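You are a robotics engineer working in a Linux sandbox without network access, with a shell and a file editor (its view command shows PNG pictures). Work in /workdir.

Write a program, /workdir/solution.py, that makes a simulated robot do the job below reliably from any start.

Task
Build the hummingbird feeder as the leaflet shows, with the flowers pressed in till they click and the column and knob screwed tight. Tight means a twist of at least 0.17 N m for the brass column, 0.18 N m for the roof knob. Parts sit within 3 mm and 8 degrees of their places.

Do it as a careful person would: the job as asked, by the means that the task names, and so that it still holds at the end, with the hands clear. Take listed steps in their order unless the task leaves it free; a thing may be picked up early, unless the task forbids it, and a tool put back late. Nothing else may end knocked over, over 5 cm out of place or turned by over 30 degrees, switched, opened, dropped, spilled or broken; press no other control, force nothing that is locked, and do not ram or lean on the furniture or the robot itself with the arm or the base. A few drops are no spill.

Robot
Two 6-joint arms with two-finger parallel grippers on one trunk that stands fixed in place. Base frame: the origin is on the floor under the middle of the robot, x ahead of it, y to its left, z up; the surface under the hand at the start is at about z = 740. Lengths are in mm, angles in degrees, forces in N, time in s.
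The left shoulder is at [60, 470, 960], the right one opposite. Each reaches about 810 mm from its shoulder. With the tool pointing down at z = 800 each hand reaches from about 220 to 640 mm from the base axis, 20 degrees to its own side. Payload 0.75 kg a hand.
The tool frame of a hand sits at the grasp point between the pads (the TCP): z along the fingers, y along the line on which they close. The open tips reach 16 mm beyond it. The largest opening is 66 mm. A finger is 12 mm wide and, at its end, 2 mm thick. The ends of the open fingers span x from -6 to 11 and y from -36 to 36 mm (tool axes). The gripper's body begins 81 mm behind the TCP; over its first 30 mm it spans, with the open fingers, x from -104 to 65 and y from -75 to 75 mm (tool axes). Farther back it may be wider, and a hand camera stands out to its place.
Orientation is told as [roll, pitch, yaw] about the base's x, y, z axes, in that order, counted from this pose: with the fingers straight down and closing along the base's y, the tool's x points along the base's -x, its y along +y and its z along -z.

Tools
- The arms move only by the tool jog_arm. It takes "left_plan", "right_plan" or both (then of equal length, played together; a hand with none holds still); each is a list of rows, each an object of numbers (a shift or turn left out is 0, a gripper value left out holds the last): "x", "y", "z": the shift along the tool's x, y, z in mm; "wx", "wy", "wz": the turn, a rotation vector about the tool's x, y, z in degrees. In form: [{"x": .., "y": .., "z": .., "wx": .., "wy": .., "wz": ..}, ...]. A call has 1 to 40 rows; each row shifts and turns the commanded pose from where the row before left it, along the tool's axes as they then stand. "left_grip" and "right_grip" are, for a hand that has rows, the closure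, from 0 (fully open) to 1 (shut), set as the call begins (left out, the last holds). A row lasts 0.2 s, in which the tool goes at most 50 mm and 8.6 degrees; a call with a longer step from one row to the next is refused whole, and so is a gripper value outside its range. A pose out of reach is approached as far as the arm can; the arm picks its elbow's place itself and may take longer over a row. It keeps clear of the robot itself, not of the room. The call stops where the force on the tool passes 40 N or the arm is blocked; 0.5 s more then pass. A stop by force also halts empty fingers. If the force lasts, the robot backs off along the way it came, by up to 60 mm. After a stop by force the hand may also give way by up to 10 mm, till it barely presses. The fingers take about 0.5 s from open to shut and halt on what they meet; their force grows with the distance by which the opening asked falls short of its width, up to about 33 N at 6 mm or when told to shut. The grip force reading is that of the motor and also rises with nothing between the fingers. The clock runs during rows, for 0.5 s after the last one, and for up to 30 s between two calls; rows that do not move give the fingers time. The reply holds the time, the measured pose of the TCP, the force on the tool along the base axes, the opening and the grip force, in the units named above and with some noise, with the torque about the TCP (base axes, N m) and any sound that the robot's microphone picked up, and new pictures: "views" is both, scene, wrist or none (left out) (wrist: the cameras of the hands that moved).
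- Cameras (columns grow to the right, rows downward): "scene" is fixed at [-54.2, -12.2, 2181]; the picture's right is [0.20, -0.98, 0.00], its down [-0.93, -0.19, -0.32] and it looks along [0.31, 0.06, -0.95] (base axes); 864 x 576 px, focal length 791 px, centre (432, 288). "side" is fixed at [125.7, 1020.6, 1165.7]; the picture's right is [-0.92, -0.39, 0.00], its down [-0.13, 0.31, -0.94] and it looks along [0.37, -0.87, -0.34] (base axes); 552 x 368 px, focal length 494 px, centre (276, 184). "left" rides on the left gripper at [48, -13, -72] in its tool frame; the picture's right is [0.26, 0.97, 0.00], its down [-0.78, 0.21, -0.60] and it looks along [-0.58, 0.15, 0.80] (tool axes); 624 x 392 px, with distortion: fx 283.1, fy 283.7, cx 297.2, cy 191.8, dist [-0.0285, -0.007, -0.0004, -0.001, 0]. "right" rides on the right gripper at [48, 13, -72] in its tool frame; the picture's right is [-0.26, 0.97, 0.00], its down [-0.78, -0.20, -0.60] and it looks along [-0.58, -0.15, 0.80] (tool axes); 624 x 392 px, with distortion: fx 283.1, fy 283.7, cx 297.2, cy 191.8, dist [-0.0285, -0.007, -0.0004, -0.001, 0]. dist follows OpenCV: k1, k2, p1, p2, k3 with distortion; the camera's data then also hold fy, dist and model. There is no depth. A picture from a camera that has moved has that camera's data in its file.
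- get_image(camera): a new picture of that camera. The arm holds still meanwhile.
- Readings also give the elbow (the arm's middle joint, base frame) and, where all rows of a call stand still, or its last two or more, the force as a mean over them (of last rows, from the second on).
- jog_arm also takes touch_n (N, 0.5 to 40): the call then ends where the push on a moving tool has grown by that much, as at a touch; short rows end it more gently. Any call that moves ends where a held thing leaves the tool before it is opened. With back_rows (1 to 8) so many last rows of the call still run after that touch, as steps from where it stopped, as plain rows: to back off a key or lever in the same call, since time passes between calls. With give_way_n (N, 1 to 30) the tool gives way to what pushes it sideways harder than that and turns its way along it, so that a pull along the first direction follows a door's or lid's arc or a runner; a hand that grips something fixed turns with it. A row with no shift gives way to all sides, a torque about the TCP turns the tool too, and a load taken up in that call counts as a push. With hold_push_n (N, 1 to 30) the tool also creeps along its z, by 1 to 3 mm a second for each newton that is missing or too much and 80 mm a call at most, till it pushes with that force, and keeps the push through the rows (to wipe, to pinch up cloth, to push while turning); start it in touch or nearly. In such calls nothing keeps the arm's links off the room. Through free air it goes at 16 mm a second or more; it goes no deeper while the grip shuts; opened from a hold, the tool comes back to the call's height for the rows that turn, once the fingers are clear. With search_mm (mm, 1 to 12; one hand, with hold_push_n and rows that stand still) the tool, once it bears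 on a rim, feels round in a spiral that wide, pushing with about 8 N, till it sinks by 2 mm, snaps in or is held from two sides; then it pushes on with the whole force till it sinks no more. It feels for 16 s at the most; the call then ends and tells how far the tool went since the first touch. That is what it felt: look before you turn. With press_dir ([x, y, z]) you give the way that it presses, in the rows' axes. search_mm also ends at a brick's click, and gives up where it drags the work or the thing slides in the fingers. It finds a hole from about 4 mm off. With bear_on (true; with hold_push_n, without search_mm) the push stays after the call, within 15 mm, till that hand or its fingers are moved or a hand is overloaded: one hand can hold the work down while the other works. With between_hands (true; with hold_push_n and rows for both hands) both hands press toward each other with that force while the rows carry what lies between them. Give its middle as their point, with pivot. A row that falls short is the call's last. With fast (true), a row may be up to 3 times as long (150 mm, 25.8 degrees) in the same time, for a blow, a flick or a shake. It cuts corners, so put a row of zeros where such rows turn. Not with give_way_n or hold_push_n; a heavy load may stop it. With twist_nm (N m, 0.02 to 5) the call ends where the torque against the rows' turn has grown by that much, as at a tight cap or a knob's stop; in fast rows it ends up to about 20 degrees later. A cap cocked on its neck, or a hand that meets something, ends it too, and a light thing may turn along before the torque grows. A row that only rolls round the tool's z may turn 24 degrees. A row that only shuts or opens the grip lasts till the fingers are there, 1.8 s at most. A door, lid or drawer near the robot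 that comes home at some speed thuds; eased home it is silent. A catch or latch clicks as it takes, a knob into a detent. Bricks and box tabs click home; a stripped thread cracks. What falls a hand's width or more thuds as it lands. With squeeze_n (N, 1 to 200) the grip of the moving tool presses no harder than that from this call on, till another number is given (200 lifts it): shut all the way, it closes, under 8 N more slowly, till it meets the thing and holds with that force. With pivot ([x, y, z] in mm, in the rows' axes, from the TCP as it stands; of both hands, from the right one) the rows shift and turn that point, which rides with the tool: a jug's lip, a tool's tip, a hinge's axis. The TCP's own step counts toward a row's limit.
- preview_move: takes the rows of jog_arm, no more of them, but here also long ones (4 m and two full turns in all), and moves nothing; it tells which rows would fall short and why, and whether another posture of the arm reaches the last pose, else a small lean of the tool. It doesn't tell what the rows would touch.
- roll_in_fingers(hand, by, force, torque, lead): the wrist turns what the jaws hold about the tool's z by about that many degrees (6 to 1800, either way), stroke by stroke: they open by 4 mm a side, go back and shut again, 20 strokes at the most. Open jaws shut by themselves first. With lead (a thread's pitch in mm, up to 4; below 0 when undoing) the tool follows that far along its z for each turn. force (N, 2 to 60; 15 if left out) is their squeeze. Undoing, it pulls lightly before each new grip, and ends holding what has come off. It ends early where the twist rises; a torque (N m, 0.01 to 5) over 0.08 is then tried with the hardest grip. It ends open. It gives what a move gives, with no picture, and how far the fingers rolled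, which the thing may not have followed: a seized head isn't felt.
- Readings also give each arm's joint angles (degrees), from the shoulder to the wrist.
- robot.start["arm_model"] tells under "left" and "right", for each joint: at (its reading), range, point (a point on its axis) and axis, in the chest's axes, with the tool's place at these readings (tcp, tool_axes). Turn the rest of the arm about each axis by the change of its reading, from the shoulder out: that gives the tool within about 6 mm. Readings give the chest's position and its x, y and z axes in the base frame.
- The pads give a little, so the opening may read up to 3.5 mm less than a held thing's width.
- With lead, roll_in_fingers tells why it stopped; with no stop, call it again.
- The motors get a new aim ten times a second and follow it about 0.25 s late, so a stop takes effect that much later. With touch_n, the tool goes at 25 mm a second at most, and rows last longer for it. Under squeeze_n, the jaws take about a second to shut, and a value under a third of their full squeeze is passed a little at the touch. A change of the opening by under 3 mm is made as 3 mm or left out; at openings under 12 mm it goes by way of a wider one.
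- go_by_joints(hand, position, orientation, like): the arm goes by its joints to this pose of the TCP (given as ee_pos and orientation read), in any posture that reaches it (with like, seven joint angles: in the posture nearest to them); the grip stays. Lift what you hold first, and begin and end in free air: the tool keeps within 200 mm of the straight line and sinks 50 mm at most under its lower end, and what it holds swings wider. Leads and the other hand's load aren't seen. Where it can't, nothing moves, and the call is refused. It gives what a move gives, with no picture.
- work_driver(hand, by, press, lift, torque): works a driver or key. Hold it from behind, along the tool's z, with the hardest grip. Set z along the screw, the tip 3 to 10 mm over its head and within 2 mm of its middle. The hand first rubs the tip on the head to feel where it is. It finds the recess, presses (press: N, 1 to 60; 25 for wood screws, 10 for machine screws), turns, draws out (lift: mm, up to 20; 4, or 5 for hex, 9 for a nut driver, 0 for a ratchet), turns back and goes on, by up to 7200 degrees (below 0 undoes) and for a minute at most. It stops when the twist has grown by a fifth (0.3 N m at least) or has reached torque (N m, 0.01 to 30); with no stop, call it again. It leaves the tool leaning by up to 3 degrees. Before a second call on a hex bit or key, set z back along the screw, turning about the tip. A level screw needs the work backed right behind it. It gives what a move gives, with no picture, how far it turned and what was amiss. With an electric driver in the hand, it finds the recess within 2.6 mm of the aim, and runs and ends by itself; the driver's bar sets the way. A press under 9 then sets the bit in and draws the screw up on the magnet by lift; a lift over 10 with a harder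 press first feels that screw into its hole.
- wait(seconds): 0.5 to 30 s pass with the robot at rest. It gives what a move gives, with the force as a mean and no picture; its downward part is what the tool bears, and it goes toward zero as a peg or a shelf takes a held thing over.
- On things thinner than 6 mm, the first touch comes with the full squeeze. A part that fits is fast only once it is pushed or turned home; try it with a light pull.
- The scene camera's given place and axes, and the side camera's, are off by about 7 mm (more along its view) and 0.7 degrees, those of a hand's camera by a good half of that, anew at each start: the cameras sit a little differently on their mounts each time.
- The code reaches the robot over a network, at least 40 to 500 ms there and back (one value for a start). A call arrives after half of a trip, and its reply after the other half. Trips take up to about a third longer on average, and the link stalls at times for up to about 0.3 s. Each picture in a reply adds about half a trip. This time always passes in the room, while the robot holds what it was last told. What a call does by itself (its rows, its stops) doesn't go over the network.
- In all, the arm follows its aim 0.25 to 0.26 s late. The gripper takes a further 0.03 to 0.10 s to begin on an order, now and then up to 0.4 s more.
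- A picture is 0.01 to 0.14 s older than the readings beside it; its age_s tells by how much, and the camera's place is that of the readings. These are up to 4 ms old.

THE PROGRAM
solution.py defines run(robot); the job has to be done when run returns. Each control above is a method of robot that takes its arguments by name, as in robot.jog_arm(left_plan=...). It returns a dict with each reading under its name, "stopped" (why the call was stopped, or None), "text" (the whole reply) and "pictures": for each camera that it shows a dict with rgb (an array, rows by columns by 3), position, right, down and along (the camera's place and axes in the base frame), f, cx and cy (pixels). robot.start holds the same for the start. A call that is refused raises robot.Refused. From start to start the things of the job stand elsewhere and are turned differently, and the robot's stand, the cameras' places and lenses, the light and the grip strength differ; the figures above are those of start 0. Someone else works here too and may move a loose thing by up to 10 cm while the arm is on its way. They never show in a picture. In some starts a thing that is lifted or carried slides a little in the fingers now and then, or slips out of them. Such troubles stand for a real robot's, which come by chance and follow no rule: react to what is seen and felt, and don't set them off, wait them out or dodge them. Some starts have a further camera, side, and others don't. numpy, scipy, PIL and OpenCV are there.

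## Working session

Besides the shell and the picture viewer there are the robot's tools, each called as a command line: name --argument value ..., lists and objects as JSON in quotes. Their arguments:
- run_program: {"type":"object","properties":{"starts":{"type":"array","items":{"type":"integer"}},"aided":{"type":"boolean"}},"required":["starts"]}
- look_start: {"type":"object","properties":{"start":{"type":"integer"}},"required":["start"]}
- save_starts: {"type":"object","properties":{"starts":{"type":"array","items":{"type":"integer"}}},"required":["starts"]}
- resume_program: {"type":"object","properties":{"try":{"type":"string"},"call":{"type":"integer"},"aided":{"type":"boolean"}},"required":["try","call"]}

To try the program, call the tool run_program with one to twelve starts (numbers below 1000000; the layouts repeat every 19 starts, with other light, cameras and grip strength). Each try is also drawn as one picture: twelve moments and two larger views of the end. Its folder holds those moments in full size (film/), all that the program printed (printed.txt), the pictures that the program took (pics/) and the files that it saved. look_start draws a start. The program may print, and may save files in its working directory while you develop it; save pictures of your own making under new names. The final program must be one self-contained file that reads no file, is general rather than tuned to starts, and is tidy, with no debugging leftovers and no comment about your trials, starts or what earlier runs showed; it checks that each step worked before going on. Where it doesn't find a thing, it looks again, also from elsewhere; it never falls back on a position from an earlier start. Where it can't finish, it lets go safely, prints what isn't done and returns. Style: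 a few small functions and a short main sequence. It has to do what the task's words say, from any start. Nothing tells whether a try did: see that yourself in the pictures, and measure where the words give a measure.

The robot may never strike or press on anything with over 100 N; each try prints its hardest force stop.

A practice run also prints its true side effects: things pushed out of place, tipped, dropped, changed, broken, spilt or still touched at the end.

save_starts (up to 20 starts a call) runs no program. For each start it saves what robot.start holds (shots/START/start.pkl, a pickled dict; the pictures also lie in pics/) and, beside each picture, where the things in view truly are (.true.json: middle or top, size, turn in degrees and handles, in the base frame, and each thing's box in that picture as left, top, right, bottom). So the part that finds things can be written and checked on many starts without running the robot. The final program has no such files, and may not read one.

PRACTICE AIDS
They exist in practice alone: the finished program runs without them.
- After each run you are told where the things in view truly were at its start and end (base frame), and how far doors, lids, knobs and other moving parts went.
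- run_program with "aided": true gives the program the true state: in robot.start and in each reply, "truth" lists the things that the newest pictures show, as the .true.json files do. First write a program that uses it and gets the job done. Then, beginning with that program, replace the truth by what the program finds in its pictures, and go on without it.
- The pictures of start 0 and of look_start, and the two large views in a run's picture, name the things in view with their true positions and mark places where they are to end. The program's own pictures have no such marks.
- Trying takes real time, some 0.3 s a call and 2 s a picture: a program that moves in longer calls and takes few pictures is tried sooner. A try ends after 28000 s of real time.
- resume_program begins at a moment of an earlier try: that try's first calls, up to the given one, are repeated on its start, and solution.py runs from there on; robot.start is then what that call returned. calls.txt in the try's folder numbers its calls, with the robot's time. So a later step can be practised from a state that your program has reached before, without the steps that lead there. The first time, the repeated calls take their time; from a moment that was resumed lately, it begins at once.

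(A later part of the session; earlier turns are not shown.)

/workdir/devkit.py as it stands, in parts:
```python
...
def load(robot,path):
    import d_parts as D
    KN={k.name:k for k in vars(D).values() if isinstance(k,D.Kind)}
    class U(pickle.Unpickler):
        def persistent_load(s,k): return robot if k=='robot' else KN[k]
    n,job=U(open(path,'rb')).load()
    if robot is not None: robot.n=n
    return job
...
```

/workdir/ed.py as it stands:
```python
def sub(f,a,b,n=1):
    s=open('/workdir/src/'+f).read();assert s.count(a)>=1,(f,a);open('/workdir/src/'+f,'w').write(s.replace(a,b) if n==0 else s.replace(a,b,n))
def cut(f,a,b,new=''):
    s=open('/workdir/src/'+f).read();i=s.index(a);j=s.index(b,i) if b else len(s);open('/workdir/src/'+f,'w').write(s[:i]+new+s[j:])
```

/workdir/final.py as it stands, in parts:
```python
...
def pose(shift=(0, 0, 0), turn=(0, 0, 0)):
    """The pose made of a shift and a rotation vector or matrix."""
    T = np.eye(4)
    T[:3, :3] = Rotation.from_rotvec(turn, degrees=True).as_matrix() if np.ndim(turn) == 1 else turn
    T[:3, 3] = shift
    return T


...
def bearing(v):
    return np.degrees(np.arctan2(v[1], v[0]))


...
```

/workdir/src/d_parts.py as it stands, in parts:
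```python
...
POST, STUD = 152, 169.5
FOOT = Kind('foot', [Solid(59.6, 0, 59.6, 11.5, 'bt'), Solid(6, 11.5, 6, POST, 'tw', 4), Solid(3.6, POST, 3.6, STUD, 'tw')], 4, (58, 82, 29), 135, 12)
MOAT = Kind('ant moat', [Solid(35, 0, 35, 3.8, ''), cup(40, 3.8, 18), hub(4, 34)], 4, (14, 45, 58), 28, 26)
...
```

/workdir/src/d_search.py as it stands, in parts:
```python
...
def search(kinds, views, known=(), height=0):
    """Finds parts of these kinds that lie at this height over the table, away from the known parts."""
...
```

View /workdir/runs/044_start17/film.png

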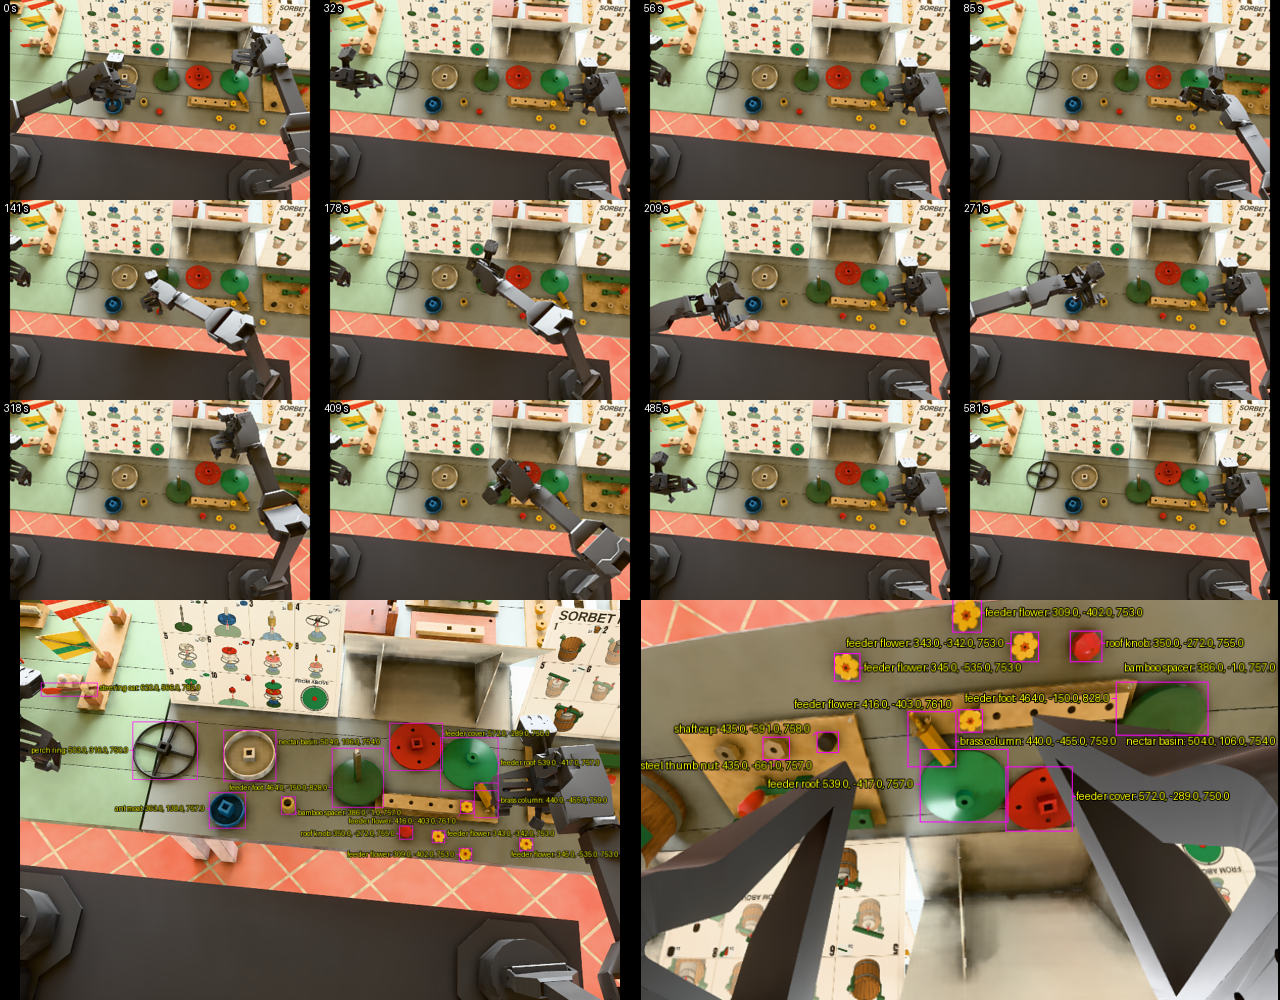

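View /workdir/v/t.png

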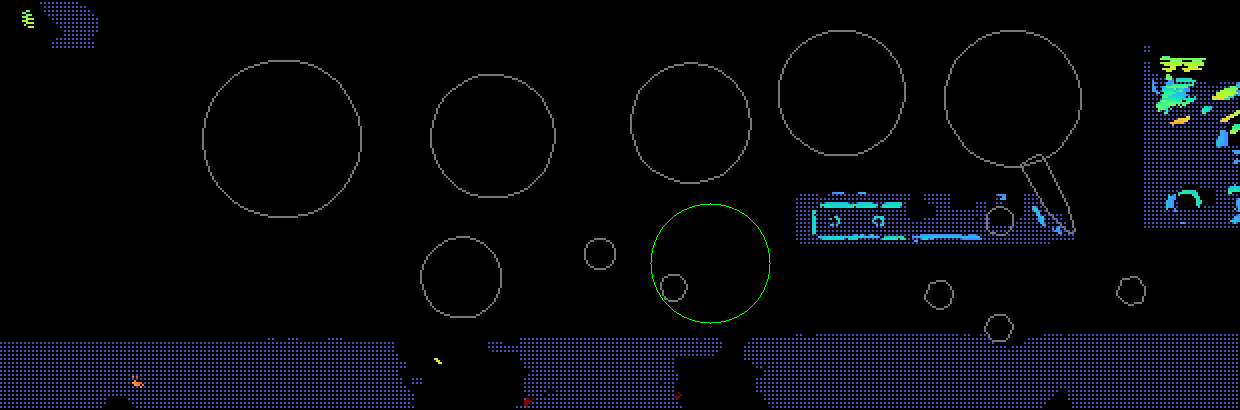

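```bash
cd /workdir; for r in runs/04[1234]*; do echo "$r: $(grep -E '^   drag|plan foot|^  site' $r/log.txt | head -14 | awk '/site/{next} /plan/{printf "| %s t%s ",$3,$5; next} {gsub(/[\[\],]/," "); if(!n++) printf "d(%d,%d,%d) F%d: ",$2,$3,$7,$10; printf "%.0f ",-$4}')"; done | cut -c6-150
```

```text
041_start1: | right t30 d(-90,67,-34) F-12: -0 1 2 3 7 9 8 
041_start14: | left t30 d(-43,77,39) F-8: 1 4 6 8 10 11 12 | left t30 0 1 1 
041_start16: | left t30 d(-80,66,33) F-11: 1 3 4 6 7 8 9 9 | left t30 0 4 
041_start2: | left t30 d(-96,45,-49) F-12: 1 3 6 8 10 12 12 12 | left t30 2 3 
041_start3: | left t30 d(-36,14,43) F-9: 0 0 1 1 1 
041_start5: | right t30 d(-65,-3,-33) F-10: 2 2 3 4 4 
041_start6: | left t30 | right t30 d(-20,24,-41) F-9: 1 1 1 8 15 
041_start7: | left t30 d(-45,11,-38) F-9: 1 3 3 2 | left t30 2 2 
042_start1: | right t30 d(-91,61,-36) F-8: 1 1 4 8 2 4 4 
042_start16: | right t30 d(-78,81,35) F-9: 0 2 3 2 1 8 
042_start3: | right t30 d(-36,31,-46) F-10: 0 1 1 2 16 
042_start6: | left t30 d(-147,23,-131) F-9: -0 1 3 4 6 7 8 9 10 9 9 8 
042_start7: | left t30 d(-47,14,-127) F-9: 0 0 0 1 1 2 12 9 6 5 4 4 
043_start4: | left t30 d(-156,35,-138) F-9: 1 2 2 2 3 4 4 4 7 12 9 7 
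043_start6: | left t30 d(-142,15,-132) F-9: -0 0 2 2 3 3 3 2 13 10 6 5 
043_start7: | left t30 d(-48,15,-127) F-8: -0 -0 0 0 0 1 12 10 7 4 4 4 
043_start8: | left t30 d(-121,0,-128) F-8: -0 1 3 4 4 5 6 7 5 4 2 -1 
044_start10: | right t30 d(7,85,-51) F-8: 1 6 10 6 3 3 
044_start11: | right t30 d(-70,10,113) F-8: 1 1 1 1 3 12 9 6 4 4 4 
044_start12: | left t30 d(-93,48,62) F-9: 0 1 6 11 14 14 14 13 | left t30 1 13 
044_start13: | left t30 d(-71,50,-134) F-11: 0 2 3 2 3 3 4 4 7 5 5 4 
044_start15: | right t30 d(-125,-21,136) F-8: 0 0 2 2 1 1 1 6 11 7 6 5 
044_start17: | right t30 d(-133,-16,-38) F-8: 0 3 9 13 13 9 4 2 | right t30 
044_start18: | right t30 d(-121,111,-38) F-9: 2 2 2 3 3 14 10 5 3 
044_start19: | left t35 d(-143,38,-138) F-9: -1 0 1 2 3 3 4 4 14 8 6 5 
044_start33: | left t30 d(-38,71,129) F-9: 1 1 2 1 2 1 4 10 8 5 4 4 
044_start6: | left t30 d(-142,17,-132) F-10: 1 2 3 4 4 4 4 3 14 11 8 5 
044_start8: | left t30 d(-118,0,-127) F-8: -0 1 2 3 3 4 3 5 4 4 4 4 
044_start9: | right t30 d(-80,14,46) F-8: -0 2 3 3 3 4 
```

```bash
cd /workdir; python - <<'EOF'
from ed import *
sub('d_parts.py',"(58, 82, 29), 135, 12)","(58, 82, 29), 88, 12)")
EOF
sed -n '/checkpoint 10/,$p' runs/044_start12/log.txt | cut -c1-230 | head -64
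```

```text
== checkpoint 10 call 904 t 1553
  plan column left tilt 125 RELAY [459. 231. 751.] cost 164 here 103
  seen [  0.19   8.2   -1.7    1.83   0.06 -14.9 ] 0.29 0.4
Trouble: the column is not where it was
TROUBLE at call 907
  found feeder [387.5   47.87 740.58] 0.0 0.64
  track [ 1.14 -1.82 -0.62 -0.04  0.33  0.56] other [-0.99  3.41  0.24] hold  top [0.1 0.1 0.6 1. ] [0.69 0.8  0.   0.73 0.26 0.8 ]
  rebase right [ 0.2  0.2 -0.1  1.9 -0.1 -1.2]
  as expected? 0.17 [295.69 -18.02 755.01]
  table [(np.float64(0.61), array([338., -16., 753.])), (np.float64(0.25), array([ 388., -198.,  752.])), (np.float64(0.08), array([629., 209., 791.])), (np.float64(0.11), array([423., 150., 758.])), (np.float64(0.12), array([441.
  found [('column', array([296.45, -13.96, 754.79]), 93, np.float64(0.61))]
  plan column left tilt 85 RELAY [357. 280. 751.] cost 191 here 136
  jog: left stopped in row 26 (left hand): the force on the tool passed its limit at 42 N (the readings are from after the stop); the commanded pose is now the measured one
Trouble: the left hand was stopped: stopped in row 26 (left hand): the force on the tool passed its limit at 42 N (the readings are from after the stop); the commanded pose is now the measured one
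TROUBLE at call 934
  found feeder [388.8   47.05 740.64] 2.0 0.62
  track [ 0.79 -0.81 -0.48 -0.16  0.4  -0.88] other [-0.46  3.44  0.18] hold  top [-0.   0.3  0.8 -2.6] [0.66 0.79 0.   0.75 0.28 0.76]
  as expected? 0.65 [295.48 -13.3  755.11]
  plan column left tilt 85 RELAY [357. 280. 751.] cost 198 here 143
  jog: left stopped in row 26 (left hand): the force on the tool passed its limit at 43 N (the readings are from after the stop); the commanded pose is now the measured one
Trouble: the left hand was stopped: stopped in row 26 (left hand): the force on the tool passed its limit at 43 N (the readings are from after the stop); the commanded pose is now the measured one
TROUBLE at call 961
  rebase left [ 0.   0.   3.4  0.4 -1.7  0. ]
  found feeder [387.12  47.38 740.63] -0.0 0.64
  track [ 0.84 -1.16 -0.28 -0.14  0.35  0.1 ] other [-0.83  2.89  0.28] hold  top [ 0.2  0.2  0.6 -0.3] [0.68 0.82 0.   0.74 0.28 0.78]
  as expected? 0.72 [295.68 -12.95 755.04]
  plan column left tilt 85 RELAY [357. 280. 751.] cost 212 here 158
  travel miss [ 20. -13.  72.  -7.  -5.   0.]
  jog: left stopped in row 2 (left hand): the force on the tool passed its limit at 40 N (the readings are from after the stop); the commanded pose is now the measured one
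Trouble: the left hand was stopped: stopped in row 2 (left hand): the force on the tool passed its limit at 40 N (the readings are from after the stop); the commanded pose is now the measured one
TROUBLE at call 989
  jog: left stopped in row 17 (left hand): the arm was blocked (hand on something outside); the commanded pose is now the measured one
Trouble: the left hand was stopped: stopped in row 17 (left hand): the arm was blocked (hand on something outside); the commanded pose is now the measured one
TROUBLE at call 996
  found feeder [374.59  52.02 740.58] 13.0 0.61
  track [ 1.2  -1.57 -0.35 -0.08  0.34 -0.86] other [-1.23  3.26  0.17] hold  top [-0.   0.3  0.5 -2.4] [0.62 0.81 0.   0.75 0.27 0.75]
  rebase right [ 0.3 -1.4  0.  -2.3  0.4  2. ]
  as expected? 0.51 [294.84 -17.8  753.73]
  table [(np.float64(0.69), array([336., -21., 754.]))]
  found [('column', array([294.76, -16.17, 753.91]), 90, np.float64(0.69))]
  plan column right tilt 55 final [377.  51. 907.] cost 217 here 202
  jog: right stopped in row 25 (right hand): the force on the tool passed its limit at 40 N (the readings are from after the stop); the commanded pose is now the measured one
Trouble: the right hand was stopped: stopped in row 25 (right hand): the force on the tool passed its limit at 40 N (the readings are from after the stop); the commanded pose is now the measured one
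TROUBLE at call 1022
Giving up, as this step keeps going wrong. Not done: column, screwing the column, roof, knob, screwing the knob
  rebase right [ 0.  -1.6  2.1  0.5 -0.9 -1.1]
```

```bash
cd /workdir; sed -n '1,/checkpoint 2/p' runs/044_start12/log.txt | grep -v "peck" | cut -c1-200 | head -50
```

```text
calibration 3456 1547 747 0.112
== checkpoint survey call 38 t 108
  site [501.6   52.22] -> [403.66 105.  ] [501. 670.] 64.0 room 113.0
  plan ant moat left tilt 0 final [369. 230. 740.] cost 0 here 0
  seen [-0.66 -1.02 -0.76 -0.03 -0.05 -0.26] 0.88 0.45
  gripped 24.9 [-0.02  0.19 -0.22]
  hold [ 0.86  0.47 -0.02 -0.01 -0.21  0.01] 0.83 24.9
  set down [ 1.26 -1.29  0.44 -0.24 -0.1   0.08] [-7.3, 5.2, 16.1]
  plan foot left tilt 30 final [404. 105. 740.] cost 5 here 0
  track [-0.06  0.01 -0.17 -0.02  0.24  0.17] other hold  top [-0.   0.  -0.1  0.3] [0.7]
  gripped 11.8 [ 0.38  0.35 -0.  ]
   drag [-93.8  48.4  -0.    0.2  -1.4  62.4] [-3.4, 3.6, -9.0] 11.8
   drag [-88.8  38.3  -1.2  -0.2  -0.5  50.3] [13.0, -7.6, -3.8] 11.8
   drag [-73.   26.6  -5.8  -0.7   0.3  38.1] [12.2, -6.6, -5.0] 12.0
   drag [-52.6  19.6 -10.7  -0.6   1.4  25.7] [8.6, -1.4, -4.4] 12.0
   drag [-31.4  13.6 -13.7  -0.4   2.1  15. ] [10.4, -3.8, -1.8] 12.5
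   drag [-14.3   7.7 -14.1   0.5   3.3   3.4] [10.8, -5.7, 0.3] 13.5
   drag [ -6.9   5.2 -13.5   1.    4.    1.2] [12.9, -9.0, 4.8] 14.4
   drag [ -0.6   3.5 -13.2   1.2   4.3   0. ] [11.5, -10.3, 7.4] 15.4
  track [-0.79 -0.88  0.42 -0.06  0.21  0.4 ] other [ 0.25  0.94 -0.92] hold  top [-0.   0.   0.3  0.6] [0.66]
  plan foot left tilt 30 final [404. 105. 740.] cost 10 here 5
  track [-0.8  -0.83  0.29 -0.08  0.15 -0.07] other hold  top [-0.   0.   0.2 -0.1] [0.67]
  gripped 11.8 [-0.54  0.65 -2.5 ]
   drag [ -7.  -26.7  -0.9  -0.4  -1.1  -1. ] [-0.7, 2.8, -8.8] 11.8
   drag [ -1.9  -2.7 -13.1   0.3  -1.   -0.2] [-5.4, 8.7, -13.9] 11.8
  track [-0.94 -0.36  0.18 -0.08  0.39 -0.12] other [ 0.12  0.48 -1.64] hold  top [ 0.   0.   0.1 -0.2] [0.61]
== checkpoint 1 call 118 t 243
  plan ant moat left tilt 40 final [403. 108. 766.] cost 42 here 18
  seen [-0.85  0.22  0.29 -0.   -0.32 -0.37] 0.84 0.33
  gripped 25.1 [-0.16  0.23 -1.38]
  hold [ 0.03 -0.1  -1.25 -0.23  0.18 -0.01] 0.76 25.1
  track [-0.64  0.38 -0.18 -0.06  0.12 -0.08] other [0.69 0.11 0.09] [ 0.   -0.43  0.09] hold [-0.43  0.09  0.36 -0.11  0.06 -0.03] top [ 0.   0.  -0.1 -0.1] [0.65 0.78]
  lowered 4 [-0.23  0.28  1.43  0.25  0.01 -0.11] [-2.4, 5.1, 3.4]
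  track [-0.96 -0.46 -1.12  0.    0.24 -0.09] other [-0.91 -0.54  0.82] hold  top [-0.  -0.3  2.   0. ] [0.67 0.82]
  top 0.82 0.32 2.2
== checkpoint 2 call 162 t 320
```

View /workdir/runs/044_start12/film.png

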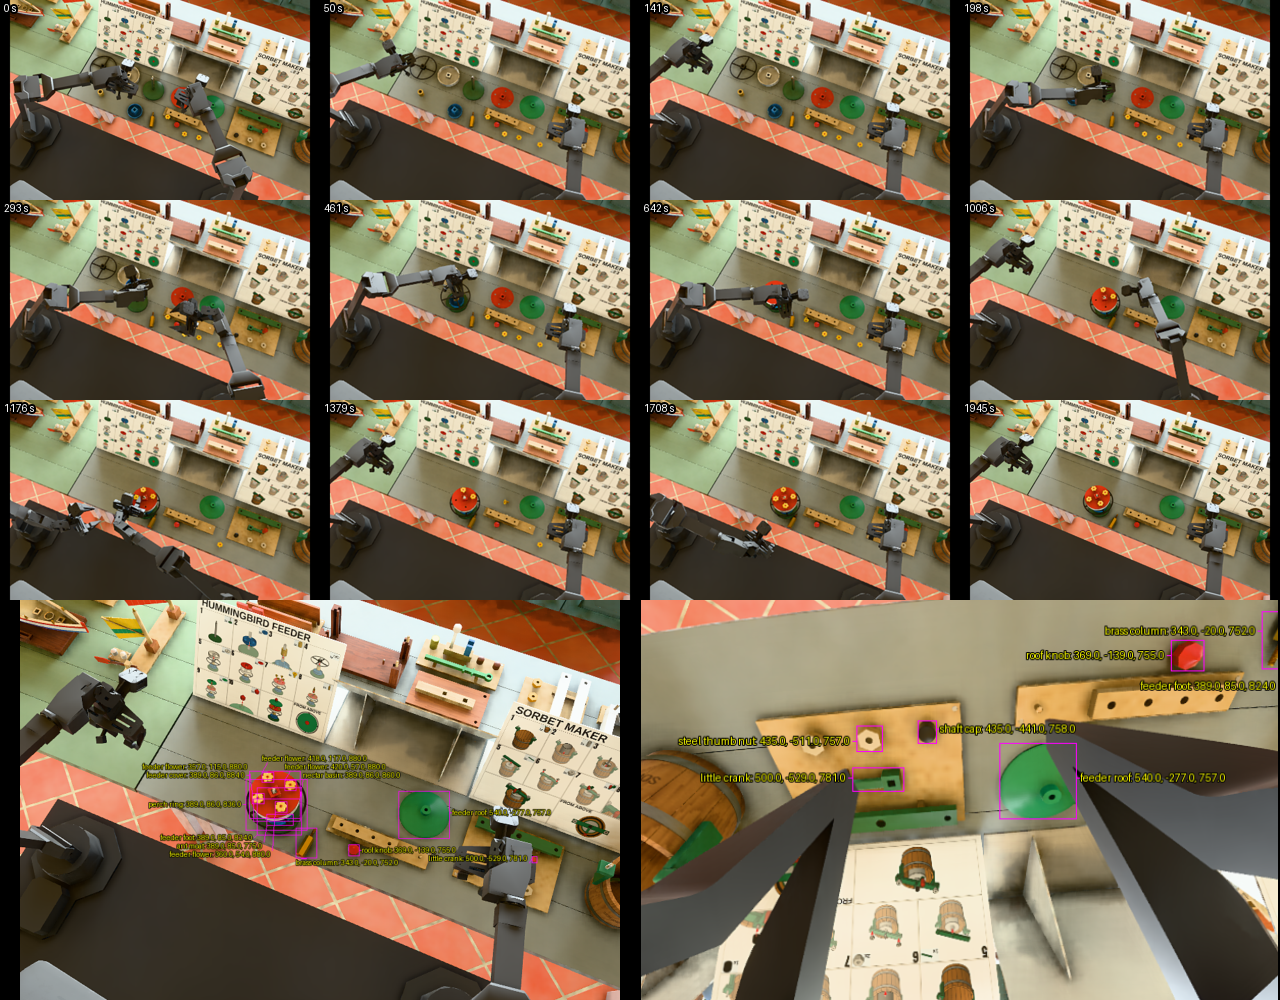

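```bash
cd /workdir; grep -E "plan|TROUBLE|Trouble|found feeder|checkpoint" runs/044_start12/log.txt | sed -n '8,40p' | cut -c1-130; sed -n '/checkpoint 7/,/checkpoint 9/p' runs/044_start12/log.txt | grep -E "track|peck" | cut -c1-215 | head -60
```

```text
  plan spacer left tilt 35 final [404. 108. 799.] cost 19 here 8
== checkpoint 3 call 210 t 395
  plan perch ring left tilt 0 final [404. 108. 834.] cost 0 here 0
== checkpoint 4 call 246 t 456
  plan basin left tilt 0 final [404. 108. 853.] cost 1 here 1
== checkpoint 5 call 286 t 518
  plan cover right tilt 40 final [403. 110. 881.] cost 13 here 5
== checkpoint 6 call 327 t 579
  plan flower left tilt 25 final [433.  76. 876.] cost 27 here 22
Trouble: the left hand was stopped: stopped in row 1 (left hand): the force on the tool passed its limit at 42 N (the readings are
TROUBLE at call 342
  found feeder [403.13 108.06 740.42] 0.0 0.67
  plan flower right tilt -55 final [435.  76. 875.] cost 16 here 0
== checkpoint 7 call 442 t 777
  plan flower right tilt 45 final [433. 138. 876.] cost 26 here 9
== checkpoint 8 call 477 t 844
  plan flower right tilt 50 final [374. 140. 876.] cost 27 here 10
Trouble: the feeder is not where it was
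TROUBLE at call 494
  found feeder [388.03  48.03 740.53] -11.0 0.65
  plan flower right tilt 60 final [367.  84. 876.] cost 20 here 1
Trouble: the flower does not go in
TROUBLE at call 796
  found feeder [387.93  47.73 740.66] -1.0 0.62
  plan flower right tilt 60 final [366.  82. 876.] cost 20 here 2
== checkpoint 9 call 865 t 1483
  plan flower right tilt 15 final [353.  24. 876.] cost 9 here 6
== checkpoint 10 call 904 t 1553
  plan column left tilt 125 RELAY [459. 231. 751.] cost 164 here 103
Trouble: the column is not where it was
TROUBLE at call 907
  found feeder [387.5   47.87 740.58] 0.0 0.64
  plan column left tilt 85 RELAY [357. 280. 751.] cost 191 here 136
  track [-1.28  0.64  0.09 -0.02  0.17 -0.73] other [ 1.2  -1.23 -0.19] [ 1.38 -0.46 -0.21] hold [-0.89 -0.34  0.27 -0.13  0.41 -0.05] top [-0.2  0.2  0.5 -1.5] [0.54 0.   0.   0.77 0.24 0.82 0.58]
   peck [ 1.   0.8 -1. ] [ 1.1  0.1 -4.2] [ 1.6 -0.5 -8.2] [5.1, 7.4, 3.8]
  track [-0.68 -0.33  0.37  0.02  0.13 -0.01] other [ 0.71 -0.44 -0.75] [ 0.55 -1.08 -0.11] hold [-0.25 -0.23 -0.02 -0.15  0.37  0.18] top [-0.1  0.1 -0.4  0.6] [0.21 0.16 0.   0.17 0.22 0.23 0.51]
  track [-0.03 -1.33  0.09  0.04  0.44 -0.18] other [ 0.08  1.75 -0.24] hold  top [ 0.1  0.3  0.8 -0.4] [0.7  0.79 0.   0.75 0.23 0.77]
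  track [-1.09  0.48 -0.71 -0.07  0.19 -0.33] other [ 0.98 -1.22  0.7 ] [ 2.44 -1.04  0.27] hold [ 0.61  0.55 -0.39 -0.02  2.11  0.32] top [-0.1  0.3  0.6  0.5] [0.59 0.67 0.08 0.77 0.3  0.79 0.35]
   peck [ 0.  -0.2 -2. ] [ 0.6 -0.1 -2.8] [ 0.7  0.2 -2.9] [ 0.7  0.3 -3. ] [-3.1, -8.3, 10.7]
   peck [-1.8 -0.9 -2.3] [-0.5  0.8 -2.4] [-0.4  0.8 -2.4] [-0.4  0.9 -2.5] [-2.2, -4.1, 10.0]
   peck [ 0.4  0.5 -1.7] [ 0.6  1.  -2.8] [ 0.6  1.  -3. ] [ 0.6  0.9 -3.1] [-1.2, -5.0, 9.0]
   peck [ 1.9  0.3 -2.3] [ 2.2  0.6 -2.4] [ 2.2  0.6 -2.6] [ 2.3  0.7 -2.8] [-2.2, -11.8, 9.9]
   peck [-0.9 -1.  -1.6] [-0.5 -0.1 -2.4] [-0.3 -0.  -2.5] [-0.2  0.1 -2.6] [0.0, -0.6, 6.8]
   peck [0.2 1.6 0.4] [ 0.3  2.3 -2. ] [ 0.2  2.6 -2.4] [ 0.5  3.1 -2.5] [0.2, 2.0, 5.8]
   peck [-1.1 -1.  -1.4] [-0.9 -0.1 -2.9] [-0.8  0.1 -3. ] [-0.7  0.1 -3.2] [-0.9, 2.6, 7.0]
   peck [-1.2 -0.8 -2.3] [-0.9 -0.9 -3.2] [-0.7 -0.7 -3.3] [-0.8 -0.7 -3.4] [-1.7, -1.4, 12.6]
   peck [-0.1 -0.5 -3.1] [-0.2 -0.5 -3.2] [-0.2 -0.6 -3.3] [-0.4 -0.6 -3.4] [1.1, 4.8, 12.8]
   peck [ 0.1  0.4 -2.1] [-0.1  0.4 -3.1] [-0.1  0.4 -3.3] [ 0.2  0.6 -3.4] [-1.0, 5.4, 10.9]
  track [-0.67  0.87  0.65 -0.12  0.07 -0.22] other [ 0.2  -0.83 -0.4 ] [ 1.34 -1.31 -0.93] hold [-0.11  0.01 -0.49  0.03 -0.57 -0.06] top [-0.1 -0.1  0.2 -0.1] [0.52 0.58 0.13 0.77 0.31 0.81 0.45]
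   peck [0.3 1.5 1.7] [ 0.3  0.7 -2.2] [ 0.4  0.8 -2.3] [ 0.3  0.7 -2.4] [-0.5, -4.3, 10.3]
   peck [ 0.2  0.5 -2.1] [ 0.5  1.1 -2.4] [ 1.   1.3 -2.5] [ 1.1  1.5 -2.8] [-0.5, 7.6, 13.4]
   peck [ 0.1 -0.2 -1.2] [ 0.3  0.5 -2.2] [ 0.8  0.7 -2.3] [ 1.3  1.  -2.3] [-1.2, 1.2, 10.9]
   peck [ 0.5  0.7 -2.1] [ 1.1  1.  -2.2] [ 1.   1.1 -2.4] [ 0.6  1.  -2.6] [-0.8, 1.6, 10.5]
   peck [ 0.4 -0.8 -2.1] [ 0.9 -0.1 -2.3] [ 1.   0.1 -2.1] [ 1.2  0.4 -2.2] [-3.3, -2.5, 10.5]
   peck [ 3.5  0.3 -1.6] [ 3.5  0.5 -1.6] [ 3.6  0.6 -1.8] [ 3.8  0.8 -2. ] [-2.6, -10.0, 12.1]
   peck [ 0.7  0.4 -1. ] [ 0.6  0.6 -2.3] [ 1.   1.  -2.6] [ 1.2  1.  -2.7] [-1.5, -3.9, 8.5]
   peck [ 0.  -0.8 -0.3] [ 0.6  0.4 -1.5] [ 0.7  0.2 -2.4] [ 0.6  0.2 -2.5] [-0.8, 1.3, 7.0]
   peck [ 0.3  0.8 -1.3] [ 0.3  1.2 -2.4] [ 0.5  1.4 -2.5] [ 0.6  1.6 -2.6] [-1.4, 2.3, 10.4]
   peck [0.4 0.5 0.4] [ 0.5  0.6 -1.5] [ 0.5  0.7 -2.3] [ 0.7  0.8 -2.4] [-2.1, -4.9, 6.8]
  track [-0.53  0.49  0.24 -0.08  0.09  0.09] other [ 0.13 -0.61  0.03] [ 1.53 -1.13 -0.72] hold [-0.48  0.17  0.06  0.    0.12 -0.16] top [ 0.1 -0.3  0.6  0.1] [0.56 0.65 0.   0.76 0.32 0.81 0.39]
   peck [-0.6  2.2  0.7] [-0.5  1.3 -1.3] [-0.7  1.1 -2.3] [-0.5  1.4 -2.4] [-0.3, 6.1, 8.4]
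   peck [-0.3  0.6 -1.5] [-0.1  1.  -2.2] [-0.3  1.  -2.4] [-0.4  1.  -2.5] [-0.7, 1.7, 10.1]
   peck [ 0.7 -0.5 -1.7] [ 1.3 -0.  -1.8] [ 1.4  0.1 -1.8] [ 1.9  0.3 -2. ] [-3.1, -13.0, 9.8]
   peck [-0.2 -0.2 -1.2] [-0.3  0.2 -2. ] [ 0.   0.4 -2.2] [ 0.2  0.3 -2.4] [-2.2, -3.8, 8.4]
   peck [-0.1  0.1 -1.8] [ 0.2  0.2 -2.1] [ 0.2  0.4 -2.2] [ 0.1  0.1 -2.5] [-0.6, 2.7, 12.6]
   peck [ 1.8 -0.1 -1.4] [ 1.6  0.8 -2.1] [ 1.7  0.8 -2.2] [ 1.7  0.8 -2.3] [-0.1, 4.0, 10.8]
   peck [ 0.3 -0.1 -2.1] [ 0.6  0.  -2.5] [ 0.2 -0.2 -2.7] [ 0.4 -0.  -2.8] [0.0, -10.7, 11.0]
   peck [-0.3  0.2 -1.5] [ 0.2  0.6 -2.3] [ 0.5  1.1 -2.8] [ 0.8  1.2 -2.9] [-2.0, -2.3, 10.3]
   peck [-0.8  0.  -2.5] [-0.3  0.9 -2.6] [ 0.   1.1 -2.7] [ 0.5  1.3 -2.4] [-4.6, -12.0, 11.5]
   peck [ 0.2  1.4 -2.4] [ 0.8  2.1 -2.6] [ 1.1  2.2 -2.7] [ 1.1  2.3 -2.8] [0.0, 0.0, 10.1]
  track [ 0.67 -1.53 -0.31 -0.02  0.25  0.35] other [-0.66  3.58 -0.04] hold  top [ 0.2 -0.1  0.8  1.8] [0.65 0.8  0.   0.73 0.3  0.82]
  track [-0.26  1.07  0.12 -0.07  0.11 -0.24] other [ 0.15 -1.19 -0.15] [ 1.89 -1.95 -0.59] hold [-0.81 -0.09  0.09 -0.03  0.21 -0.  ] top [-0.  -0.1  0.5  0.2] [0.63 0.56 0.   0.76 0.28 0.82 0.5 ]
   peck [ 0.1  0.9 -0.5] [-1.   0.4 -4.9] [-1.1 -0.2 -8.5] [-0.9, -1.2, 2.1]
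```

```bash
cd /workdir; for s in 6 13; do echo "=== $s"; grep -B42 -m1 "does not go in" runs/044_start$s/log.txt | awk '/peck/{n++; if(n%10==1||n%10==2||n%10==0) print; next} {print}' | cut -c1-230; done
```

```text
=== 6
   peck [ 1.2 -1.7  1. ] [ 1.2 -1.8 -0.1] [ 1.2 -1.7 -0.2] [ 0.9 -1.5 -0.2] [-3.0, 1.0, 4.5]
   peck [-0.  -0.9  0.2] [-0.  -1.1  0.1] [-0.5 -0.3 -0.1] [-0.4 -0.5 -0.1] [1.7, -9.2, 10.3]
  hold [ 0.43  0.26  2.54  0.19 -0.23 -0.19] 0.78 25.2
  track [-1.03  1.83 -2.41  0.02 -0.16 -0.16] other [ 0.88 -2.29  2.4 ] [-0.53  1.62  2.02] hold [-0.52 -0.22  0.31  0.11  0.33 -0.08] top [-0.2  0.3 -0.  -0. ] [0.69 0.   0.   0.79 0.6 ]
   peck [-0.3 -0.7 -1.6] [-1.4  0.3 -6.2] [0.5, -2.9, 1.9]
   peck [-0.3 -1.8  2.4] [-0.2 -1.8  2.4] [-0.1 -1.9  2.4] [-0.2, -4.4, 16.2]
   peck [-1.1 -0.6  0.2] [-1.1 -0.7  0.1] [-1.1 -0.6  0.1] [-1.1 -0.6  0.1] [-0.2, -5.5, 12.5]
   peck [ 0.9  0.2 -0.1] [ 0.8  0.2 -0.1] [ 1.1  0.1 -0.1] [0.1, -6.1, 14.7]
  hold [ 0.54 -0.01  0.13  0.08  0.05  0.02] 0.78 25.2
  track [-0.85  0.31  0.03 -0.02 -0.15 -0.37] other [-1.05 -0.17 -0.07] [ 0.82 -0.43  0.02] hold [-0.47 -0.   -0.15  0.11  0.15 -0.04] top [ 0.1 -0.1  0.1  0.5] [0.52 0.   0.   0.67 0.52]
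   peck [ 0.9 -0.5  0.4] [ 0.6 -0.5 -1.7] [-0.1  0.6 -2.2] [-0.5  1.2 -2.2] [-3.7, 6.3, 1.0]
   peck [ 1.5 -1.9  1.3] [ 1.1 -1.3 -2. ] [-0.1  0.1 -1.9] [-0.   0.  -1.9] [1.4, -3.2, 9.7]
   peck [-0.8 -1.5 -0. ] [-0.7 -1.5 -0. ] [-0.6 -1.6 -0.2] [0.3, -7.1, 18.3]
   peck [-1.1 -0.5 -0.1] [-1.1 -0.6 -0.1] [-1.1 -0.5 -0.2] [-1.  -0.1 -0. ] [-1.2, -8.6, 1.5]
   peck [-0.6 -1.2  0.1] [-0.9 -1.7 -0.2] [-0.9 -1.6 -0.2] [-0.9 -1.6 -0.3] [-6.8, -1.5, 12.5]
Trouble: the basin does not go in
=== 13
   peck [ 1.2 -1.   1. ] [ 1.3 -1.  -0.1] [ 1.3 -1.  -0.1] [2.2, -2.5, 14.4]
   peck [ 1.9 -1.8  1.7] [ 1.5 -1.6 -0. ] [ 1.5 -1.6 -0.1] [ 1.5 -1.5 -0.1] [-1.1, 1.0, 7.2]
   peck [ 0.7 -2.2 -0.1] [ 0.7 -2.2 -0.1] [ 0.6 -2.2 -0.1] [ 0.7 -2.1 -0.1] [-2.3, -5.1, 6.7]
   peck [ 0.3 -1.4  2.4] [ 0.3 -1.5  0.1] [ 0.4 -1.6 -0. ] [ 0.4 -1.7 -0.1] [-2.5, -5.2, 9.7]
   peck [ 1.3  0.2 -0.3] [ 1.4  0.2 -0.3] [-0.8, -3.0, 15.7]
  hold [-0.12  0.72  0.03 -0.01 -0.11  0.01] 0.79 25.2
  track [-0.15 -0.86  0.07  0.07  0.11 -0.51] other [ 0.81  0.7  -0.21] [ 0.62 -0.68  0.52] hold [ 0.15 -0.75 -0.05  0.16 -0.06 -0.12] top [ 0.1 -0.2  0.8  0.2] [0.47 0.   0.   0.51 0.39]
   peck [ 0.6 -1.  -0.1] [ 0.6 -0.9 -0.1] [ 0.7 -1.  -0.1] [ 0.7 -0.9 -0.1] [5.9, -7.7, 12.1]
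   peck [ 1.2 -0.7  1.9] [ 0.9 -0.6  0. ] [ 0.5 -0.3  0.2] [ 0.9 -0.7  0. ] [2.1, -1.8, 6.2]
   peck [ 0.5  0.  -0.1] [ 0.7 -0.  -0.1] [ 0.7 -0.1 -0.1] [1.8, -1.9, 16.2]
  hold [-0.23  0.51 -0.27  0.06 -0.45 -0.01] 0.77 25.2
  rebase right [ 0.1  1.9 -1.3  0.8  0.6 -0.3]
  track [ 0.23 -0.07  1.56  0.07  0.14  0.55] other [ 1.41 -0.54 -0.73] [-1.62  1.3  -0.15] hold [ 0.2  -0.48  0.25 -0.03  0.04 -0.07] top [ 0.   0.1 -0.  -0.5] [0.6  0.24 0.   0.63 0.35]
   peck [ 1.5 -1.7  3.1] [ 0.7 -1.  -0.9] [ 0.8 -1.  -0.9] [ 0.8 -1.  -1. ] [2.9, -2.6, 11.4]
   peck [-0.4 -1.2 -0.6] [-0.4 -1.1 -0.8] [-0.4 -1.1 -0.8] [-0.4 -1.  -0.8] [-0.5, -4.0, 12.9]
   peck [ 0.8 -0.4  0.1] [ 0.9  0.2 -0.7] [ 1.   0.1 -0.8] [ 0.9  0.2 -0.8] [1.1, -2.4, 16.0]
Trouble: the basin does not go in
```

```bash
cd /workdir; ls runs/044_start6/pics | head -8; ls runs/044_start6/pics | wc -l; ls runs/044_start6; head -c 600 runs/044_start6/calls.txt
```

```text
000_left.json
000_left.png
000_right.json
000_right.png
000_scene.json
000_scene.png
000_side.json
000_side.png
276
calls.log
calls.txt
film
film.png
log.txt
pics
printed.txt
solution.py
state_1.pkl
state_10.pkl
state_11.pkl
state_12.pkl
state_13.pkl
state_14.pkl
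state_15.pkl
state_2.pkl
state_3.pkl
state_4.pkl
state_5.pkl
state_6.pkl
state_7.pkl
state_8.pkl
state_9.pkl
state_survey.pkl
trace.txt
1 4.1 s jog_arm
2 8.3 s jog_arm
3 8.9 s get_image
4 13.0 s jog_arm
5 13.6 s get_image
6 20.1 s jog_arm
7 20.6 s get_image
8 29.5 s jog_arm
9 30.0 s get_image
10 38.3 s jog_arm
11 38.8 s get_image
12 43.8 s jog_arm
13 44.4 s get_image
14 51.6 s jog_arm
15 52.2 s get_image
16 59.1 s jog_arm
17 59.7 s get_image
18 64.3 s jog_arm
19 64.8 s get_image
20 67.9 s jog_arm
21 72.6 s jog_arm
22 73.2 s get_image
23 77.3 s jog_arm
24 77.9 s get_image
25 84.5 s jog_arm
26 85.1 s get_image
27 94.1 s jog_arm
28 94.5 s get_image
29 102.7 s jog_arm
30 103.2 s get_image
31 108.1 s jog_arm
32 108.7 s get_image
33
```

```bash
cd /workdir; cat > t27.py <<'EOF'
from devkit import *
from h_build import *
for r in sorted(glob.glob('runs/044*')):
    out=[]
    for k in range(1,8):
        try: job=load(None,f'{r}/state_{k}.pkl')
        except Exception: break
        out.append(' '.join('%.0f'%(bearing(p.pose[:,0])%90) for p in job.built if p.kind.sides==4 and (p is job.foot or p is job.built[-1])))
    print(r[9:],' | '.join(out))
EOF
python t27.py; for s in 6 13; do sed -n '/checkpoint 4/,/checkpoint 5/p' runs/044_start$s/log.txt | awk '/peck/{gsub(/[\[\],]/," "); printf "(%s %s %s) ",$(NF-5),$(NF-4),$(NF-3); next} {print "\n" $0}' | grep -v "^$" | cut -c1-250 | tail -12; done
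```

```text
start10 45 | 47 45 | 45 | 45 43 | 47 44 | 46 46 | 46 46
start11 44 | 45 46 | 45 | 45 43 | 40 42 | 42 43 | 42 43
start12 45 | 44 45 | 45 | 44 43 | 44 44 | 44 45 | 45 45
start13 44 | 46 44 | 45 | 45 45 | 43 40 | 44 45 | 46 45
start15 46 | 47 46 | 45 | 45 44 | 45 44 | 46 46 | 46 46
start17 
start18 45 | 45 46 | 46 | 44 44 | 45 45 | 46 46 | 46 46
start19 46 | 45 45 | 45 | 46 44 | 47 45 | 46 45 | 46 44
start33 45 | 46 44 | 48 | 43 44 | 46 44 | 46 47 | 46 47
start6 46 | 49 45 | 47 | 47 45 | 46 46 | 46 46 | 46 46
start8 46 | 48 45 | 46 | 48 47 | 46 47 | 45 45 | 45 46
start9 45 | 45 45 | 45 | 45 44 | 46 44 | 46 46 | 46 46
  track [-0.75 -0.95 -2.25  0.16 -0.    0.03] other [2.32 1.18 1.34] hold  top [-0.2  0.2  0.5 -0.7] [0.72 0.86 0.   0.8 ]
  as expected? 0.79 [496.7  161.31 740.59]
  plan basin left tilt 0 final [335.  33. 851.] cost 0 here 0
  seen [ 0.17  0.51 -0.88 -0.5  -0.05 -1.04] 0.89 0.69
  gripped 25.2 [ 0.16 -0.34 -1.55]
  hold [-0.44  0.25  0.45  0.28 -0.09 -0.41] 0.78 25.2
  track [-1.31  0.53 -0.91  0.22 -0.11 -0.15] other [ 2.23 -0.61  0.7 ] [0.57 1.94 0.25] hold [-0.47  0.14 -0.54  0.06  0.19 -0.29] top [-0.2  0.2  0.5  0.3] [0.74 0.   0.   0.81 0.41]
(-0.5 1.3 -5.3) (0. 0.1 0.9) (-0. -0.3 0.) (-0.5 1.8 0.5) (-0.5 0.3 -0.6) (1.3 0.6 -0.7) (0.8 -0.2 -0.4) (0. 0.1 -0.9) (-0.1 -0.3 -4.) 
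  lowered 1 [ 0.22  0.25  0.27 -0.02  0.19 -0.22] [-0.3, -2.5, 5.6]
  track [-0.    0.12 -0.64  0.04 -0.02 -0.23] other [-0.03  0.86  0.32] hold  top [ 0.1  0.   0.2 -0.2] [0.37 0.   0.   0.77 0.52]
  top 0.52 0.43 0.2
== checkpoint 5 call 743 t 1441
  hold [-0.05  0.59 -0.2  -0.09 -0.14 -0.04] 0.79 25.2
  rebase right [ 0.   2.1 -0.2  0.6 -0.4 -0.1]
  travel miss [ -3.  -4. -25.  -3.   2.  -1.]
  track [ 1.26 -0.21  0.92 -0.01  0.08 -0.2 ] other [-0.83  0.8  -0.65] [-0.36 -2.59  0.51] hold [ 0.07 -0.57  0.17  0.22 -0.   -0.05] top [ 0.   0.   0.2 -0.4] [0.45 0.34 0.   0.51 0.47]
(0.4 -0.8 -2.8) (-0. 1.3 -1.9) (0.6 -1.6 -4.5) (0.2 -0.4 0.2) (1.4 -1.3 -0.3) (0.5 -0.2 -0.2) (0.4 -1.2 -0.3) (1.4 -0.5 -0.3) (-0.1 0.2 -0.3) (0.5 -0.8 0.1) (0.2 0.5 -0.5) (0.2 -1.6 -0.4) (1.4 -0.5 -0.3) 
  hold [ 0.38  0.63 -0.12 -0.22 -0.43  0.03] 0.76 25.2
  track [-0.66 -1.2   0.89 -0.02  0.11  0.18] other [0.32 0.11 0.57] [0.14 1.76 0.2 ] hold [-0.4  -0.64  0.07  0.18  0.04 -0.05] top [-0.2 -0.3  0.1 -1.3] [0.57 0.43 0.   0.55 0.39]
(-0.7 1.2 -5.7) (0.2 -1.6 -3.4) 
  lowered 1 [ 0.16  0.04  0.11 -0.3  -0.19 -0.02] [4.3, -6.7, 2.7]
  track [-0.31 -0.33 -0.63  0.    0.18  0.54] other [1.2  0.26 1.49] hold  top [-0.   0.1  1.  -1. ] [0.34 0.47 0.   0.6  0.41]
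  top 0.41 0.42 1.0
== checkpoint 5 call 1670 t 2365
```

```bash
cd /workdir; cat > pk.sh <<'EOF'
for r in runs/$1*; do echo -n "${r:9}: "; awk '/^  plan/{ if($0~/final/) printf "|%s%s%s ",substr($2,1,3),($(NF-10)~/^(left|right)$/)?"":"",""; } /peck/{gsub(/[\[\],]/," "); n++; z=$(NF-3); if(z<=-3&&!(fl&&z>-7)){printf "%d ",n; n=0}} /plan flower/{fl=1} /plan (column|roof|knob)/{fl=0} /^  hold/{if(n){printf "%dx ",n;n=0}} /^Trouble/{printf "T "}' $r/log.txt; echo; done
EOF
bash pk.sh 044 | cut -c1-330
```

```text
start10: |ant |foo |ant 10x 9 10x 1 2 |spa 1 1 |per 1 1 |bas T |bas 1 1 |cov 1 1 |flo 1 |flo 1 |flo 1 |flo 1 |col 10 |roo 7 |kno 7 
start11: |flo |foo |ant |spa 2x |per 2x 12x 1 |bas T |bas 1x |cov 2x 2 |flo 1 |flo 1 |flo 5 |flo 3 |col 1 |roo 1 |kno 1 
start12: |ant |foo |foo |ant 1 1 |spa 1 1 |per 1 1 |bas 1 1 |cov 1 1 |flo T |flo 5 |flo 1 |flo T |flo 10x 10x T 10x |flo 1 |flo 1 T T T T T |col T 
start13: |flo |foo |ant |spa T |spa 2x 1 |per 1x |bas 2x 15x 12x T 11x |bas 10x 12x T 11x |bas 18x 11x T 16x |bas 13x 13x |cov 2x 1 |flo 1x 10x 10x T 10x |flo 1 |flo 1 |flo 10x 10x T 10x |flo 1 |flo 1 |col T |col T |col T T |col 1 |roo 1 |kno 2 6 
start15: |spa |flo |flo |flo |foo |ant 2 |spa |per 2x 1 1 |bas |cov 2x |flo 2x 1 |flo T |flo 1 |flo 1 |flo 1 |col 1 |roo 1 |kno 2 
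start17: |kno |foo T |foo T |cov T T T T 
start18: |spa |foo |ant 1 1 |spa 1 1 |per 1 1 |bas 1 1 |cov 1 1 |flo 1 |flo T |flo |flo 1 |flo 1 |flo 7 |col |col 2 |roo 1 |kno 7 
start19: |flo |flo |foo |ant |spa 2x |per 5x |bas 2x 3 |cov 8 T |cov |flo 1 |flo 1 |flo 2 |flo 1 |col 1 |roo 1 |kno 1 
start33: |bas |flo |foo |ant T |ant |spa 2x 1 |per 1x |bas 2x 2 |cov |flo 5x 3 |flo 1 |flo 1 |flo 3 |col 1 |roo 1 |kno 1 
start6: |flo |flo |foo |ant |spa 2x 2 |per |bas 2x 11x 15x T 18x |bas |cov 9x 1 |flo 2x 4 |flo 1 |flo 3 |flo 4 |col |col 1 |roo 1 |kno 2 
start8: |flo |foo |ant |spa 2x |per 2x |bas 4x 11x |cov 9x 1 |flo 1x 1 |flo 1 |flo 2 |flo T |flo |flo 1 |col 1 T |roo T |roo 2 |kno 1 
start9: |kno |flo |flo |foo |ant 1 |spa 2x 1 |per 1x |bas 2x |cov 9x |flo 2x 2 |flo 1 |flo 1 |flo 1 |col 1 |roo T |roo 1 |kno 1 
```

```bash
cd /workdir; cat > pk.py <<'EOF'
import re,sys,glob
for r in sorted(glob.glob(f'runs/{sys.argv[1]}*')):
    out='';n=0;part=''
    for l in open(r+'/log.txt'):
        if l.startswith('  plan') :
            part=l.split()[1];m=re.search(r'(left|right) tilt (\S+)',l);tag=f'|{part[:3]}{m[1][0].upper()}{m[2]} '
        if l.startswith('   peck'):
            g=re.findall(r'\[([^\]]*)\]',l);z=float(g[-2].split()[2]);n+=1
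            out+=tag;tag=''
            if z<=(-7 if part=='flower' else -3): out+=f'{n} ';n=0
        elif n: out+=f'{n}x ';n=0
        if l.startswith('Trouble'): out+='T '
    print(r[9:],out)
EOF
python pk.py 044; rm pk.sh; grep -m3 peck runs/044_start11/log.txt
```

```text
start10 |antL45 10x 9 10x 1 2 |spaL35 1 1 |perL0 1 1 T |basL0 1 1 |covR35 1 1 |floR35 1 |floR40 1 |floR-40 1 |floR20 1 |colR70 10 |rooR40 7 |knoL40 7 
start11 |antR35 1 1 |spaR-45 1 1 |perL30 2 10x 1 1 T |basL30 1 1 |covR0 1 1 |floR15 1 |floR0 1 |floR-5 5 |floR-5 3 |colR70 1 |rooR10 1 |knoR-15 1 
start12 |antL40 1 1 |spaL35 1 1 |perL0 1 1 |basL0 1 1 |covR40 1 1 T |floR-55 5 |floR45 1 T |floR60 10x 10x 10x T |floR60 1 |floR15 1 T T T T T T 
start13 |antL40 1 1 T |spaR35 1 1 |perL0 1 1 |basL0 5 10x 2 10x 1 10x T |basL0 10x 2 10x 1 10x T |basL0 8 10x 1 10x 6 10x T |basL0 3 10x 3 10x 1 1 |covR40 1 1 |floL5 10x 10x 10x T |floL0 1 |floL0 1 |floL35 10x 10x 10x T |floL25 1 |floR-35 1 T T T T |colR55 1 |rooR45 1 |knoR-45 2 6 
start15 |antR40 1 1 |spaL35 1 1 |perL25 1 1 |basL30 1 1 |covR0 1 1 |floR-15 1 T |floR10 1 |floR-5 1 |floR-5 1 |colR-60 1 |rooR10 1 |knoR-15 2 
start17 T T T T T T 
start18 |antL35 1 1 |spaL-45 1 1 |perL0 1 1 |basL-5 1 1 |covR30 1 1 |floR30 1 T |floL-65 1 |floR-45 1 |floR-30 7 |colR55 2 |rooR35 1 |knoL-5 7 
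start19 |antL45 1 1 |spaL35 1 4 |perL0 1 1 |basL5 1 2 |covR30 1 7 T |floL25 1 |floL0 1 |floR15 2 |floL10 1 |colR-55 1 |rooR35 1 |knoR35 1 
start33 T |antL45 1 1 |spaR35 1 1 |perL0 1 1 |basL-5 1 1 |covR40 1 4 |floL-5 3 |floL15 1 |floL10 1 |floL10 3 |colR60 1 |rooR45 1 |knoR45 1 
start6 |antL45 1 1 |spaL35 1 1 |perL0 1 1 |basL0 1 10x 5 10x 8 10x T |basL0 1 8 |covR15 1 2 |floR25 4 |floR20 1 |floL0 3 |floR-20 4 |colR70 1 |rooR20 1 |knoR20 2 
start8 |antL40 1 1 |spaL35 1 1 |perL0 1 3 |basL0 1 10x 1 8 |covR25 1 1 |floR35 1 |floL0 1 |floR10 2 T |floR70 1 |colR-55 1 T T |rooR30 2 |knoR40 1 
start9 |antL40 1 2 |spaR35 1 1 |perL30 1 1 |basL30 1 8 |covR0 1 1 |floR10 2 |floR0 1 |floR-10 1 |floR-5 1 |colR60 1 T |rooR10 1 |knoR10 1 
   peck [ 0.4 -0.7 -3.6] [3.9, 8.0, 1.1]
   peck [-0.3 -0.4 -4.2] [0.5, 1.7, 1.9]
   peck [ 0.5 -0.2 -4.4] [1.8, -0.3, 1.8]
```

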